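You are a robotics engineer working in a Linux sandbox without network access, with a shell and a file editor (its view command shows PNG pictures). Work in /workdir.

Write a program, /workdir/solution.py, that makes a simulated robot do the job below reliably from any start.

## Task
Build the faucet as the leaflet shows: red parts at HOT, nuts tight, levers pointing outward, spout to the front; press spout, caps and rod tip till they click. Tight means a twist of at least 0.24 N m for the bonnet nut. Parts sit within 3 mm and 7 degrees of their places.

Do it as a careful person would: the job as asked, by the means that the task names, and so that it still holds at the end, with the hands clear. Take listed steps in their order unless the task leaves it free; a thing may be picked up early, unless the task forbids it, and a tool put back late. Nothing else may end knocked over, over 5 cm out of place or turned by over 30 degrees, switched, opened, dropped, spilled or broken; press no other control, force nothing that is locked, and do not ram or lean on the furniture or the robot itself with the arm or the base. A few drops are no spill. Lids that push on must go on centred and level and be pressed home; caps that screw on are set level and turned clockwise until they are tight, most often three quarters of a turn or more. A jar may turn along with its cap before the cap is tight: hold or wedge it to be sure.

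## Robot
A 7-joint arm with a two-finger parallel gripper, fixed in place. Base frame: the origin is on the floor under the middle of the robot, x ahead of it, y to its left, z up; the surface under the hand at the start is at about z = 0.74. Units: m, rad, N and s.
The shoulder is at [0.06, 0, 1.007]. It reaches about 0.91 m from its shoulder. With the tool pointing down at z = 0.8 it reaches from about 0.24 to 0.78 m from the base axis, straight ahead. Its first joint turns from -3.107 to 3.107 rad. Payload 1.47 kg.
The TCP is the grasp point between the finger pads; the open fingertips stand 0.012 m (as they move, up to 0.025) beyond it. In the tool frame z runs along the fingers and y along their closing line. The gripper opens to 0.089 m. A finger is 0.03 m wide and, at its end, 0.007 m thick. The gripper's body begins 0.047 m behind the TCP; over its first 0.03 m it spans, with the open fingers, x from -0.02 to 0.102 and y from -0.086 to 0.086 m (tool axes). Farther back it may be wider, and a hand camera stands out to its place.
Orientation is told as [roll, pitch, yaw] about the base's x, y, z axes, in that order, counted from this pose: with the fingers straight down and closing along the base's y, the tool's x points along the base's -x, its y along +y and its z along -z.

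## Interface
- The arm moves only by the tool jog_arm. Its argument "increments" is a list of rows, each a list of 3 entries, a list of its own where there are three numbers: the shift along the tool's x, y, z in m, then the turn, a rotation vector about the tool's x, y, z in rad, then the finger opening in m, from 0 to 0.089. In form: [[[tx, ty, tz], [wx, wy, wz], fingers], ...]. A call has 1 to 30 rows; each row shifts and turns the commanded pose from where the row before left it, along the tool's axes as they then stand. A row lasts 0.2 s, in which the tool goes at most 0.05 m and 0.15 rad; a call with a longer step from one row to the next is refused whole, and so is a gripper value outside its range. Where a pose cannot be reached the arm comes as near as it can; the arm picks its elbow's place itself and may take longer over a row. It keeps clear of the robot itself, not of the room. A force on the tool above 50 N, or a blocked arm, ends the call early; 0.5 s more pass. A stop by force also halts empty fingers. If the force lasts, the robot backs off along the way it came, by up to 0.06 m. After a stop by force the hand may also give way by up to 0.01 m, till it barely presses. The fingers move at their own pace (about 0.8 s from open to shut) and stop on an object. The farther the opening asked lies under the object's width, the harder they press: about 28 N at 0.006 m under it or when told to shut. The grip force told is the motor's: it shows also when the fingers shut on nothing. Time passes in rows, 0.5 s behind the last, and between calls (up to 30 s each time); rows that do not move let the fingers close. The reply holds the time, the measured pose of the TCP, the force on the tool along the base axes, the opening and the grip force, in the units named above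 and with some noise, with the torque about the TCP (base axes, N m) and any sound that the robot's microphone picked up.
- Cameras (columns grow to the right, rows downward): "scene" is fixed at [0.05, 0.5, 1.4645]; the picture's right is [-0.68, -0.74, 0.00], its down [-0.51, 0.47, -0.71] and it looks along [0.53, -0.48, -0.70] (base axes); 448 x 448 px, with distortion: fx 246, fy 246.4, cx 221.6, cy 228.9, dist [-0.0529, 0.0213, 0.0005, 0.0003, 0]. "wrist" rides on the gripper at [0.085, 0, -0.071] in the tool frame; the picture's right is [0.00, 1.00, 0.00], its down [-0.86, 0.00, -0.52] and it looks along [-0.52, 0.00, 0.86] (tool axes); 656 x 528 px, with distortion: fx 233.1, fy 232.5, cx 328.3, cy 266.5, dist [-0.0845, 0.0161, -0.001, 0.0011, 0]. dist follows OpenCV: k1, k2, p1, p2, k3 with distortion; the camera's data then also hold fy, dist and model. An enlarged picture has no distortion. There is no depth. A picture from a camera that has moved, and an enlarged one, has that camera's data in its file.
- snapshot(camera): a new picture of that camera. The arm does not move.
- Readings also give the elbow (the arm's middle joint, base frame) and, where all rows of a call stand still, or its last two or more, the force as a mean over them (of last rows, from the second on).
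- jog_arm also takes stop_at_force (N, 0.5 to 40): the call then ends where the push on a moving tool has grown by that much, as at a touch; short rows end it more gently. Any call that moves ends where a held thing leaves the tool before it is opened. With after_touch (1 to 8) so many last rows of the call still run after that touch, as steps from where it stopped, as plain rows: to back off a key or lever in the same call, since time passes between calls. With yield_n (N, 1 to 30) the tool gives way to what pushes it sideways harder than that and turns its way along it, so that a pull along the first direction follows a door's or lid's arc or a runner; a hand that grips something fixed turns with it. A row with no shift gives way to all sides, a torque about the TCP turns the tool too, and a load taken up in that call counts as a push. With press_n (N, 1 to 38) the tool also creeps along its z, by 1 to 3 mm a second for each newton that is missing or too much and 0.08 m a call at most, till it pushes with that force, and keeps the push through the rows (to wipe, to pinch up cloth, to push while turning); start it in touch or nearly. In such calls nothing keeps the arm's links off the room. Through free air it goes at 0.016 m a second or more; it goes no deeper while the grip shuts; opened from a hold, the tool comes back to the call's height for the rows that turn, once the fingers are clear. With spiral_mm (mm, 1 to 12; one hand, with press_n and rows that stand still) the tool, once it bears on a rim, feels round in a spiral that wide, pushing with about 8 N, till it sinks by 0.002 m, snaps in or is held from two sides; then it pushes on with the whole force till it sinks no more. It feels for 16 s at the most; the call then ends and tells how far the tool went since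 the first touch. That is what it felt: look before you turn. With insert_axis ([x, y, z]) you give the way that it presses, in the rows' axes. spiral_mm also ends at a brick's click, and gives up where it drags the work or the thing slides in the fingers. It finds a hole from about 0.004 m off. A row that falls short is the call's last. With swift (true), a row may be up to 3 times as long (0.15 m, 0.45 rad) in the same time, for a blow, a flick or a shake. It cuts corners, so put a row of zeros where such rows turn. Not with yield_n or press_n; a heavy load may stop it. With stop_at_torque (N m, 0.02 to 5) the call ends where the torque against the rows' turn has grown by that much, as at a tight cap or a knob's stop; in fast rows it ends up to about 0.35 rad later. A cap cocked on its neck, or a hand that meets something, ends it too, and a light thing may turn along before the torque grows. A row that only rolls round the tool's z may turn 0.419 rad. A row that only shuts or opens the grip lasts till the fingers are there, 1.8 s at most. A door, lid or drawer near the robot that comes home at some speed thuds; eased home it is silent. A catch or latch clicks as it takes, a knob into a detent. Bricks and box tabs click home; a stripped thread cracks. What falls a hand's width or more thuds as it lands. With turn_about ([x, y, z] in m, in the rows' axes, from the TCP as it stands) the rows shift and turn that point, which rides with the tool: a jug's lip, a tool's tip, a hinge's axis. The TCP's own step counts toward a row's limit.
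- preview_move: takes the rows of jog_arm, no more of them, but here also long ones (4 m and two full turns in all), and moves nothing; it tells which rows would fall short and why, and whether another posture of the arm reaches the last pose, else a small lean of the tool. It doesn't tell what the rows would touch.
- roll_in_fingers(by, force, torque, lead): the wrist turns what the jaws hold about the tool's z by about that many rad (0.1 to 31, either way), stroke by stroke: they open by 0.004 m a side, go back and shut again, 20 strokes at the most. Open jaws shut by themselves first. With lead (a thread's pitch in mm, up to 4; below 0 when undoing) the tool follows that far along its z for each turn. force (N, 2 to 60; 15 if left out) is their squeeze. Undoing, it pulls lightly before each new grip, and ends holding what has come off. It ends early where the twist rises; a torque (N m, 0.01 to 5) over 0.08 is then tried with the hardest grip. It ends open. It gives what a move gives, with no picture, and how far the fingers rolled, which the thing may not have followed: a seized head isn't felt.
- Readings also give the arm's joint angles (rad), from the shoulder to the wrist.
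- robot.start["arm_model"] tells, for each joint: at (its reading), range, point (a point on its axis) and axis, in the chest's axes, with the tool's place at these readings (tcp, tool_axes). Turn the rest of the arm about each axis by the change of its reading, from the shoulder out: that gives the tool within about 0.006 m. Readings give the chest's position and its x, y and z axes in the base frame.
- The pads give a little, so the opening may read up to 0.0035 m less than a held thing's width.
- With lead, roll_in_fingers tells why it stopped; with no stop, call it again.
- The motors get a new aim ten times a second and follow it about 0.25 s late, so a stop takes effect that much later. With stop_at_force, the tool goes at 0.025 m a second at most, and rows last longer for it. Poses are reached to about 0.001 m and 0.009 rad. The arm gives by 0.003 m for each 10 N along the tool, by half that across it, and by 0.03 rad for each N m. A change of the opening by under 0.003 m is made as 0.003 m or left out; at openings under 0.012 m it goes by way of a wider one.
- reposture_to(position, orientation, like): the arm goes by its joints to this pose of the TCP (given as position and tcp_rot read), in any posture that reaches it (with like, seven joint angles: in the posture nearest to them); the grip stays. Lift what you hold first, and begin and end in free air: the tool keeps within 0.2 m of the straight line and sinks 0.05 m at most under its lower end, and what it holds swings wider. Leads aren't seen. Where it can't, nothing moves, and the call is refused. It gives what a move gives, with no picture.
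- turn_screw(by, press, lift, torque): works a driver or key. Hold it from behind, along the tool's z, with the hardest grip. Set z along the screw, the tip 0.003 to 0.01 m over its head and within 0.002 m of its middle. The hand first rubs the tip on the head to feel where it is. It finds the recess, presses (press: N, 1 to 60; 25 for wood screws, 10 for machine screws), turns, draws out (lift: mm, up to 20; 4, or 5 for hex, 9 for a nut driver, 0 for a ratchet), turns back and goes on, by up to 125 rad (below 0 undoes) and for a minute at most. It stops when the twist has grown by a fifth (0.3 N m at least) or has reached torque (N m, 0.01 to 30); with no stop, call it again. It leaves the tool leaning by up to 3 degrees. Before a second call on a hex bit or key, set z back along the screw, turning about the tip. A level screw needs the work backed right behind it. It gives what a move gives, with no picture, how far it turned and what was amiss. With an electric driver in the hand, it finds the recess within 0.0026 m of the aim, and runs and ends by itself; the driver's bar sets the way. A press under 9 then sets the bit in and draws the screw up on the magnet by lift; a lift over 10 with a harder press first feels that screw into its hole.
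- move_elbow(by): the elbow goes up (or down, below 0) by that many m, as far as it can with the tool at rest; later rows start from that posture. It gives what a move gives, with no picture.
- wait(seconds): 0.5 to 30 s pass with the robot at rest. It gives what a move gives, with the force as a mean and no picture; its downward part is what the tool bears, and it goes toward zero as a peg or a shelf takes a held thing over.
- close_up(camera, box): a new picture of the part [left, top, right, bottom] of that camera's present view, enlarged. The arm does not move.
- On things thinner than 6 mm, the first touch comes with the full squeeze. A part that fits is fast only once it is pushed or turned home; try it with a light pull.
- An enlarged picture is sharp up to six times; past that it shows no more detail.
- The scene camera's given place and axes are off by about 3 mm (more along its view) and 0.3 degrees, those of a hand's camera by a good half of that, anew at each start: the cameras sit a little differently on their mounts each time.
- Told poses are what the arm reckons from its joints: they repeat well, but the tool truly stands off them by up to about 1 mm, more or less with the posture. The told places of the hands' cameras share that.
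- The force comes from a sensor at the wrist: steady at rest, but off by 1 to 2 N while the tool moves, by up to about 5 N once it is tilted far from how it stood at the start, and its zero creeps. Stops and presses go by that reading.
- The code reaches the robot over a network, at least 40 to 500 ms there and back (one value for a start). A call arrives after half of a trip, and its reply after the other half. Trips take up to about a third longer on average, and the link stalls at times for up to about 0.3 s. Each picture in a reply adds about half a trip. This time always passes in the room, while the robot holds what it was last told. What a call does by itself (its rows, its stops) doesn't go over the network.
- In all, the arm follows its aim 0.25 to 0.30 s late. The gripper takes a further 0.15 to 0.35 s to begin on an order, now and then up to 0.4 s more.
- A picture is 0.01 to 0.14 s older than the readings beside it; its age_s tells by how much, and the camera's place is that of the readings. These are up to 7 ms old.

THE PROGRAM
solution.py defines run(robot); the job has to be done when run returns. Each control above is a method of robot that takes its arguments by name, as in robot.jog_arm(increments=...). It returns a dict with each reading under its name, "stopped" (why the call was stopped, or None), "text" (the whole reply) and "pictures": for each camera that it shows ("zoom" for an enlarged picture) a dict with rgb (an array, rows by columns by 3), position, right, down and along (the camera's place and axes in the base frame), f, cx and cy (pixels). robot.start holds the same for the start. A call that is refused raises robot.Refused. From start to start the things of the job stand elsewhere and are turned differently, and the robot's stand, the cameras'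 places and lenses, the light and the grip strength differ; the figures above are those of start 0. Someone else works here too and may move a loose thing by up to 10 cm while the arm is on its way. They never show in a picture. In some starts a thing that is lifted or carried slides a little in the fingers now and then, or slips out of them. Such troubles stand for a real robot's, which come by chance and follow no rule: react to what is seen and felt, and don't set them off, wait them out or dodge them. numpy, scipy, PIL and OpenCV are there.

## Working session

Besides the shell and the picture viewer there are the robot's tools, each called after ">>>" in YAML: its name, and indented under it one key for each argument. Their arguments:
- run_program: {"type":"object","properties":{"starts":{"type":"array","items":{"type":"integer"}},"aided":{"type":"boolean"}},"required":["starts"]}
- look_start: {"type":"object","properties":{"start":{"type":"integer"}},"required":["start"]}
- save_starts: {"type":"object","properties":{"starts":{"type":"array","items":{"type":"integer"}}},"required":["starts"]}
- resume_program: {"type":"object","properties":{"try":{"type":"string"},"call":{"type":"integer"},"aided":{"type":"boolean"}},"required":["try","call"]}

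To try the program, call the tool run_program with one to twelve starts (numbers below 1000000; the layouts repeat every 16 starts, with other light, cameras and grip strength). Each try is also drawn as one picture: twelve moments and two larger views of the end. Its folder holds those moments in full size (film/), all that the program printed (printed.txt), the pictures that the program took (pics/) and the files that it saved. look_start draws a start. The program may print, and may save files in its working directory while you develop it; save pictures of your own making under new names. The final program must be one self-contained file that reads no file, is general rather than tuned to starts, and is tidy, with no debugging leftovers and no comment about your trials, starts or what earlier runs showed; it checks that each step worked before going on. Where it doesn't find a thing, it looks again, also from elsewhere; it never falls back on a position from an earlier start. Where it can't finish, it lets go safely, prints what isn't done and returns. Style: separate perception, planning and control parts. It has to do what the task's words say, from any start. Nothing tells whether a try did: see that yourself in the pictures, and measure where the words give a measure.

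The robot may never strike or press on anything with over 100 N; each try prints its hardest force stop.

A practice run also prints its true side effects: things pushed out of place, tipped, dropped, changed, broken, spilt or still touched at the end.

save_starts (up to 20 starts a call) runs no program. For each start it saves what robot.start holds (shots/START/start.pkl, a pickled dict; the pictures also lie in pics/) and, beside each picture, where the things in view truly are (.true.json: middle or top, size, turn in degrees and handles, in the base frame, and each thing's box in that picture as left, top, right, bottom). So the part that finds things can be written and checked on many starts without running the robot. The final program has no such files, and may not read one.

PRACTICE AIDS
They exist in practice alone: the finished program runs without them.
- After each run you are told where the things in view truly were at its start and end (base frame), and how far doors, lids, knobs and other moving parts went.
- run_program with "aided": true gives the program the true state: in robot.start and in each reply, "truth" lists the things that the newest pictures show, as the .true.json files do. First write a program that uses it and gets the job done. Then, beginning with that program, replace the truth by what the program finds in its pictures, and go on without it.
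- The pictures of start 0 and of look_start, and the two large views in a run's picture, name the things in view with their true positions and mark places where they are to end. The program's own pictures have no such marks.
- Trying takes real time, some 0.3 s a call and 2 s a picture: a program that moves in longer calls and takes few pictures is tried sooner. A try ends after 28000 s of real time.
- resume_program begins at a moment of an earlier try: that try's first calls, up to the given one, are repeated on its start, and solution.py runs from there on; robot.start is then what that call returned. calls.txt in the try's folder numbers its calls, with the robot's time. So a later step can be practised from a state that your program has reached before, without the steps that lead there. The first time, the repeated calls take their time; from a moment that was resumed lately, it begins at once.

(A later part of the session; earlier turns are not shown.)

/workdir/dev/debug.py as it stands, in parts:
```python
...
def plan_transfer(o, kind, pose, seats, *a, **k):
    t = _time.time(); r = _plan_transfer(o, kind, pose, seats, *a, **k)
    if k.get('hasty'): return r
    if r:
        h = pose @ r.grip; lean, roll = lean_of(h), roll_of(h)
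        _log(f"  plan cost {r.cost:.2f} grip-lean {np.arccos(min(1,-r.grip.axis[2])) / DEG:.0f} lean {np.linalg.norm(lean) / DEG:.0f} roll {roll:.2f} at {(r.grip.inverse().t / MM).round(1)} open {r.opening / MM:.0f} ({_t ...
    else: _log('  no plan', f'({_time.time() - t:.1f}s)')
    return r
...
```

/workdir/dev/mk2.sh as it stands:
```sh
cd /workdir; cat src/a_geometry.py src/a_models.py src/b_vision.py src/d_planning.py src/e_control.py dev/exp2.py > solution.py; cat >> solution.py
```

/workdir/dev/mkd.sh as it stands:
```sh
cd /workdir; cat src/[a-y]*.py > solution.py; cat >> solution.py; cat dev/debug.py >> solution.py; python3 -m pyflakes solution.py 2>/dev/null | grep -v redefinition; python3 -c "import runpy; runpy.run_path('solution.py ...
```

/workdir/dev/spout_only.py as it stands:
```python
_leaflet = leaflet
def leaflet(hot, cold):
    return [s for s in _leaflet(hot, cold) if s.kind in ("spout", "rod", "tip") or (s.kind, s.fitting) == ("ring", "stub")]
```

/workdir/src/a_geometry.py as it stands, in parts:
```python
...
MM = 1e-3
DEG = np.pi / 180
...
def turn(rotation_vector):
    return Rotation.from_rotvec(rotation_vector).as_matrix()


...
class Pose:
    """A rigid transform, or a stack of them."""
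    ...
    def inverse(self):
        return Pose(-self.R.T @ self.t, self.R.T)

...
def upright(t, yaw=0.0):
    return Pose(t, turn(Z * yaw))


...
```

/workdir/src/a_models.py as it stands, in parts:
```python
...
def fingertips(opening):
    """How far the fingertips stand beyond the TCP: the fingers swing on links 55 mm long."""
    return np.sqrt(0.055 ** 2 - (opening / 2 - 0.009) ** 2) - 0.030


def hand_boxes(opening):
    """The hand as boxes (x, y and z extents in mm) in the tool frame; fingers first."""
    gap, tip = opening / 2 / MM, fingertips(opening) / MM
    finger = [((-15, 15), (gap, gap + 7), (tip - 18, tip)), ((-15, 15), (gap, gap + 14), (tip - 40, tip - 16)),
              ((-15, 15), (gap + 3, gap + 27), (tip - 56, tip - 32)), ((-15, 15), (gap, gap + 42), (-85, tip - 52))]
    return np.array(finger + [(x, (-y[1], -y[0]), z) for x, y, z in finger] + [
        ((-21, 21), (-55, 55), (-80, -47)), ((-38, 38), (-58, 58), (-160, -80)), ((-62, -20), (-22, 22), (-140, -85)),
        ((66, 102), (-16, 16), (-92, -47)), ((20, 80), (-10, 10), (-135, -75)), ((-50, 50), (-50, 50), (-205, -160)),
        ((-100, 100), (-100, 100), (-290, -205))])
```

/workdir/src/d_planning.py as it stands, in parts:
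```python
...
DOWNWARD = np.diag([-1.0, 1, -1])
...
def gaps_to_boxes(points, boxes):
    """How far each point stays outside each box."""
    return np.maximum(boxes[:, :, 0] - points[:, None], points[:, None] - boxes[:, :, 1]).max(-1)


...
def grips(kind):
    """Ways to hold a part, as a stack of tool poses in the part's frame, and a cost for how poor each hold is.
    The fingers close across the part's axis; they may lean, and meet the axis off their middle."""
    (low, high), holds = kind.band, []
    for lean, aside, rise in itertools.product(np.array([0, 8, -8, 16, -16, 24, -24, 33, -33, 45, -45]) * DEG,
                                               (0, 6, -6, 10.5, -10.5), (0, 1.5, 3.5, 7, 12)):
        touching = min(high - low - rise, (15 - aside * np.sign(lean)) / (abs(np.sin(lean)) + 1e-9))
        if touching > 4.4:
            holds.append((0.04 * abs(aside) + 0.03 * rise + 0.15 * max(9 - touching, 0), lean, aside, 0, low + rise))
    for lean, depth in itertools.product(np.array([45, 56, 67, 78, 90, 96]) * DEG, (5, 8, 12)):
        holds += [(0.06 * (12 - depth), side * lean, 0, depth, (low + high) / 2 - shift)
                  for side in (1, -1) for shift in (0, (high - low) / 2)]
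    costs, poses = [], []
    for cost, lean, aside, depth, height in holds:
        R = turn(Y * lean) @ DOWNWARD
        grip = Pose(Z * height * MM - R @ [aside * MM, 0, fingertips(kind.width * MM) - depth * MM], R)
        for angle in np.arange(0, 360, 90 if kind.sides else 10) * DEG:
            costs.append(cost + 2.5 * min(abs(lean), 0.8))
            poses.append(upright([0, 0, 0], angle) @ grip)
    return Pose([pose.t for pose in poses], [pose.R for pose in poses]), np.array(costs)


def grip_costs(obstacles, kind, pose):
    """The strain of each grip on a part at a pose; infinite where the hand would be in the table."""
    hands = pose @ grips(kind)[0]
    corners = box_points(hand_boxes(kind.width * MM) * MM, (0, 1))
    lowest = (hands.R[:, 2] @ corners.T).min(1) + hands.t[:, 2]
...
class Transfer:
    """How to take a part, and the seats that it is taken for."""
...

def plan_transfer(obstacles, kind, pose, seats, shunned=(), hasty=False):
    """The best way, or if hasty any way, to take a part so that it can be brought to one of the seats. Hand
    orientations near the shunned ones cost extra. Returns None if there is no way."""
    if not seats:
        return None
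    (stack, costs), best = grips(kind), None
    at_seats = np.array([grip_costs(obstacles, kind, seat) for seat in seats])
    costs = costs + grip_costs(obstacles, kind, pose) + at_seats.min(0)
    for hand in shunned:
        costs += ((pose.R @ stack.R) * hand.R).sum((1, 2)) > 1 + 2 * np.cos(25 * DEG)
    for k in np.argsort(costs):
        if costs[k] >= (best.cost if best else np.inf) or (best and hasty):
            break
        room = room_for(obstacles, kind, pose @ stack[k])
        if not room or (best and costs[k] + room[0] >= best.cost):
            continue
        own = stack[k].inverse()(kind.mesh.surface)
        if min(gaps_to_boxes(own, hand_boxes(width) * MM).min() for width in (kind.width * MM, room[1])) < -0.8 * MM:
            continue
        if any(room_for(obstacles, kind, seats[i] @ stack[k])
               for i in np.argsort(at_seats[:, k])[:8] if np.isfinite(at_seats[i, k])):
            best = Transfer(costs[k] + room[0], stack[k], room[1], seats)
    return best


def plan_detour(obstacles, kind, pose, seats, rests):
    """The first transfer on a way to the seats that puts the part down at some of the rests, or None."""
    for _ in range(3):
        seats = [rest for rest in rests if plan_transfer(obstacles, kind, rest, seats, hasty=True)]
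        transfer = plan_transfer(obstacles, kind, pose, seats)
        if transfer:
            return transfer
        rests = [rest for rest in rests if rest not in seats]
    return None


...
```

```bash
cd /workdir; python3 - <<'EOF'
def sub(fn, old, new):
    s=open(fn).read(); assert s.count(old)==1,(fn,old,s.count(old)); open(fn,'w').write(s.replace(old,new))
p='src/d_planning.py'
sub(p,'''    costs, poses = [], []
    for cost, lean, aside, depth, height in holds:
        R = turn(Y * lean) @ DOWNWARD
        grip = Pose(Z * height * MM - R @ [aside * MM, 0, fingertips(kind.width * MM) - depth * MM], R)
        for angle in np.arange(0, 360, 90 if kind.sides else 10) * DEG:
            costs.append(cost + 2.5 * min(abs(lean), 0.8))
            poses.append(upright([0, 0, 0], angle) @ grip)
    return Pose([pose.t for pose in poses], [pose.R for pose in poses]), np.array(costs)
''','''    costs, poses = [], []
    boxes = np.vstack([hand_boxes((kind.width + spare) * MM) for spare in (0, 14)]) * MM
    for cost, lean, aside, depth, height in holds:
        R = turn(Y * lean) @ DOWNWARD
        grip = Pose(Z * height * MM - R @ [aside * MM, 0, fingertips(kind.width * MM) - depth * MM], R)
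        for angle in np.arange(0, 360, 90 if kind.sides else 10) * DEG:
            pose = upright([0, 0, 0], angle) @ grip
            if kind.sides or angle == 0:
                clear = gaps_to_boxes(pose.inverse()(kind.mesh.surface), boxes).min() > -0.8 * MM
            if clear:
                costs.append(cost + 2.5 * min(abs(lean), 0.8))
                poses.append(pose)
    return Pose([pose.t for pose in poses], [pose.R for pose in poses]), np.array(costs)
''')
sub(p,'''        own = stack[k].inverse()(kind.mesh.surface)
        if min(gaps_to_boxes(own, hand_boxes(width) * MM).min() for width in (kind.width * MM, room[1])) < -0.8 * MM:
            continue
''','')
sub(p,'''seats, shunned=(), hasty=False):
    """The best way, or if hasty any way, to take a part so that it can be brought to one of the seats. Hand
    orientations near the shunned ones cost extra. Returns None if there is no way."""''','''seats, shunned=(), limit=np.inf):
    """The best way to take a part so that it can be brought to one of the seats. Hand orientations near the
    shunned ones cost extra. Returns None if there is no way that costs less than the limit."""''')
sub(p,'''        if costs[k] >= (best.cost if best else np.inf) or (best and hasty):
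            break
''','''        if costs[k] >= limit:
            break
''')
sub(p,'''if not room or (best and costs[k] + room[0] >= best.cost):''','''if not room or costs[k] + room[0] >= limit:''')
sub(p,'''            best = Transfer(costs[k] + room[0], stack[k], room[1], seats)
''','''            best, limit = Transfer(costs[k] + room[0], stack[k], room[1], seats), costs[k] + room[0]
''')
sub(p,'''        seats = [rest for rest in rests if plan_transfer(obstacles, kind, rest, seats, hasty=True)]
        transfer = plan_transfer(obstacles, kind, pose, seats)
''','''        onward, limit = [], np.inf
        for rest in rests:
            transfer = plan_transfer(obstacles, kind, rest, seats, limit=limit)
            if transfer:
                onward, limit = [*onward, (transfer.cost, rest)], min(limit, transfer.cost + 0.5)
        seats = [rest for cost, rest in onward if cost < limit]
        transfer = plan_transfer(obstacles, kind, pose, seats)
''')
sub('src/a_models.py','((-100, 100), (-100, 100), (-290, -205))','((-110, 110), (-110, 110), (-290, -205))')
sub('dev/debug.py',"if k.get('hasty'): return r","if 'limit' in k: return r")
EOF
python3 /tmp/p1.py; sh dev/mkd.sh < dev/spout_only.py
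```

```text
5 5.7 cost 3.72 pick lean [-24. -58.   0.] roll -0.49 grip [ -0.  -18.5  52.5] [ 0.    0.54 -0.84] [-1.  0.  0.] open 0.042800000000000005 seat tilt 0 lean [-32.  -9.   0.] roll 1.59 17 [0.0114 0.02  ] [0.0245 0.0091]
9 0.6 cost 4.2 pick lean [-23.  18.   0.] roll 0.84 grip [ 0.  15.4 41.5] [-0.   -0.92 -0.39] [-1.  0.  0.] open 0.042800000000000005 seat tilt 0 lean [ 17. -65.   0.] roll 0.16 16 [0.0057 0.0087] [0.0111 0.0033]
12 0.9 cost 3.77 pick lean [ 56. -29.   0.] roll 0.97 grip [ -0.  -18.5  52.5] [ 0.    0.54 -0.84] [-1.  0.  0.] open 0.042800000000000005 seat tilt 0 lean [-33.   0.   0.] roll 1.28 17 [0.009 0.02 ] [0.0245 0.0091]
14 0.0 cost 0.13 pick lean [-0. -2.  0.] roll 0.88 grip [ 0.   0.  59.7] [ 0.  0. -1.] [0. 1. 0.] open 0.042800000000000005 seat tilt 0 lean [ 0. -0.  0.] roll 0.2 1 [0.0356 0.0161] [0.0477 0.0122]
```

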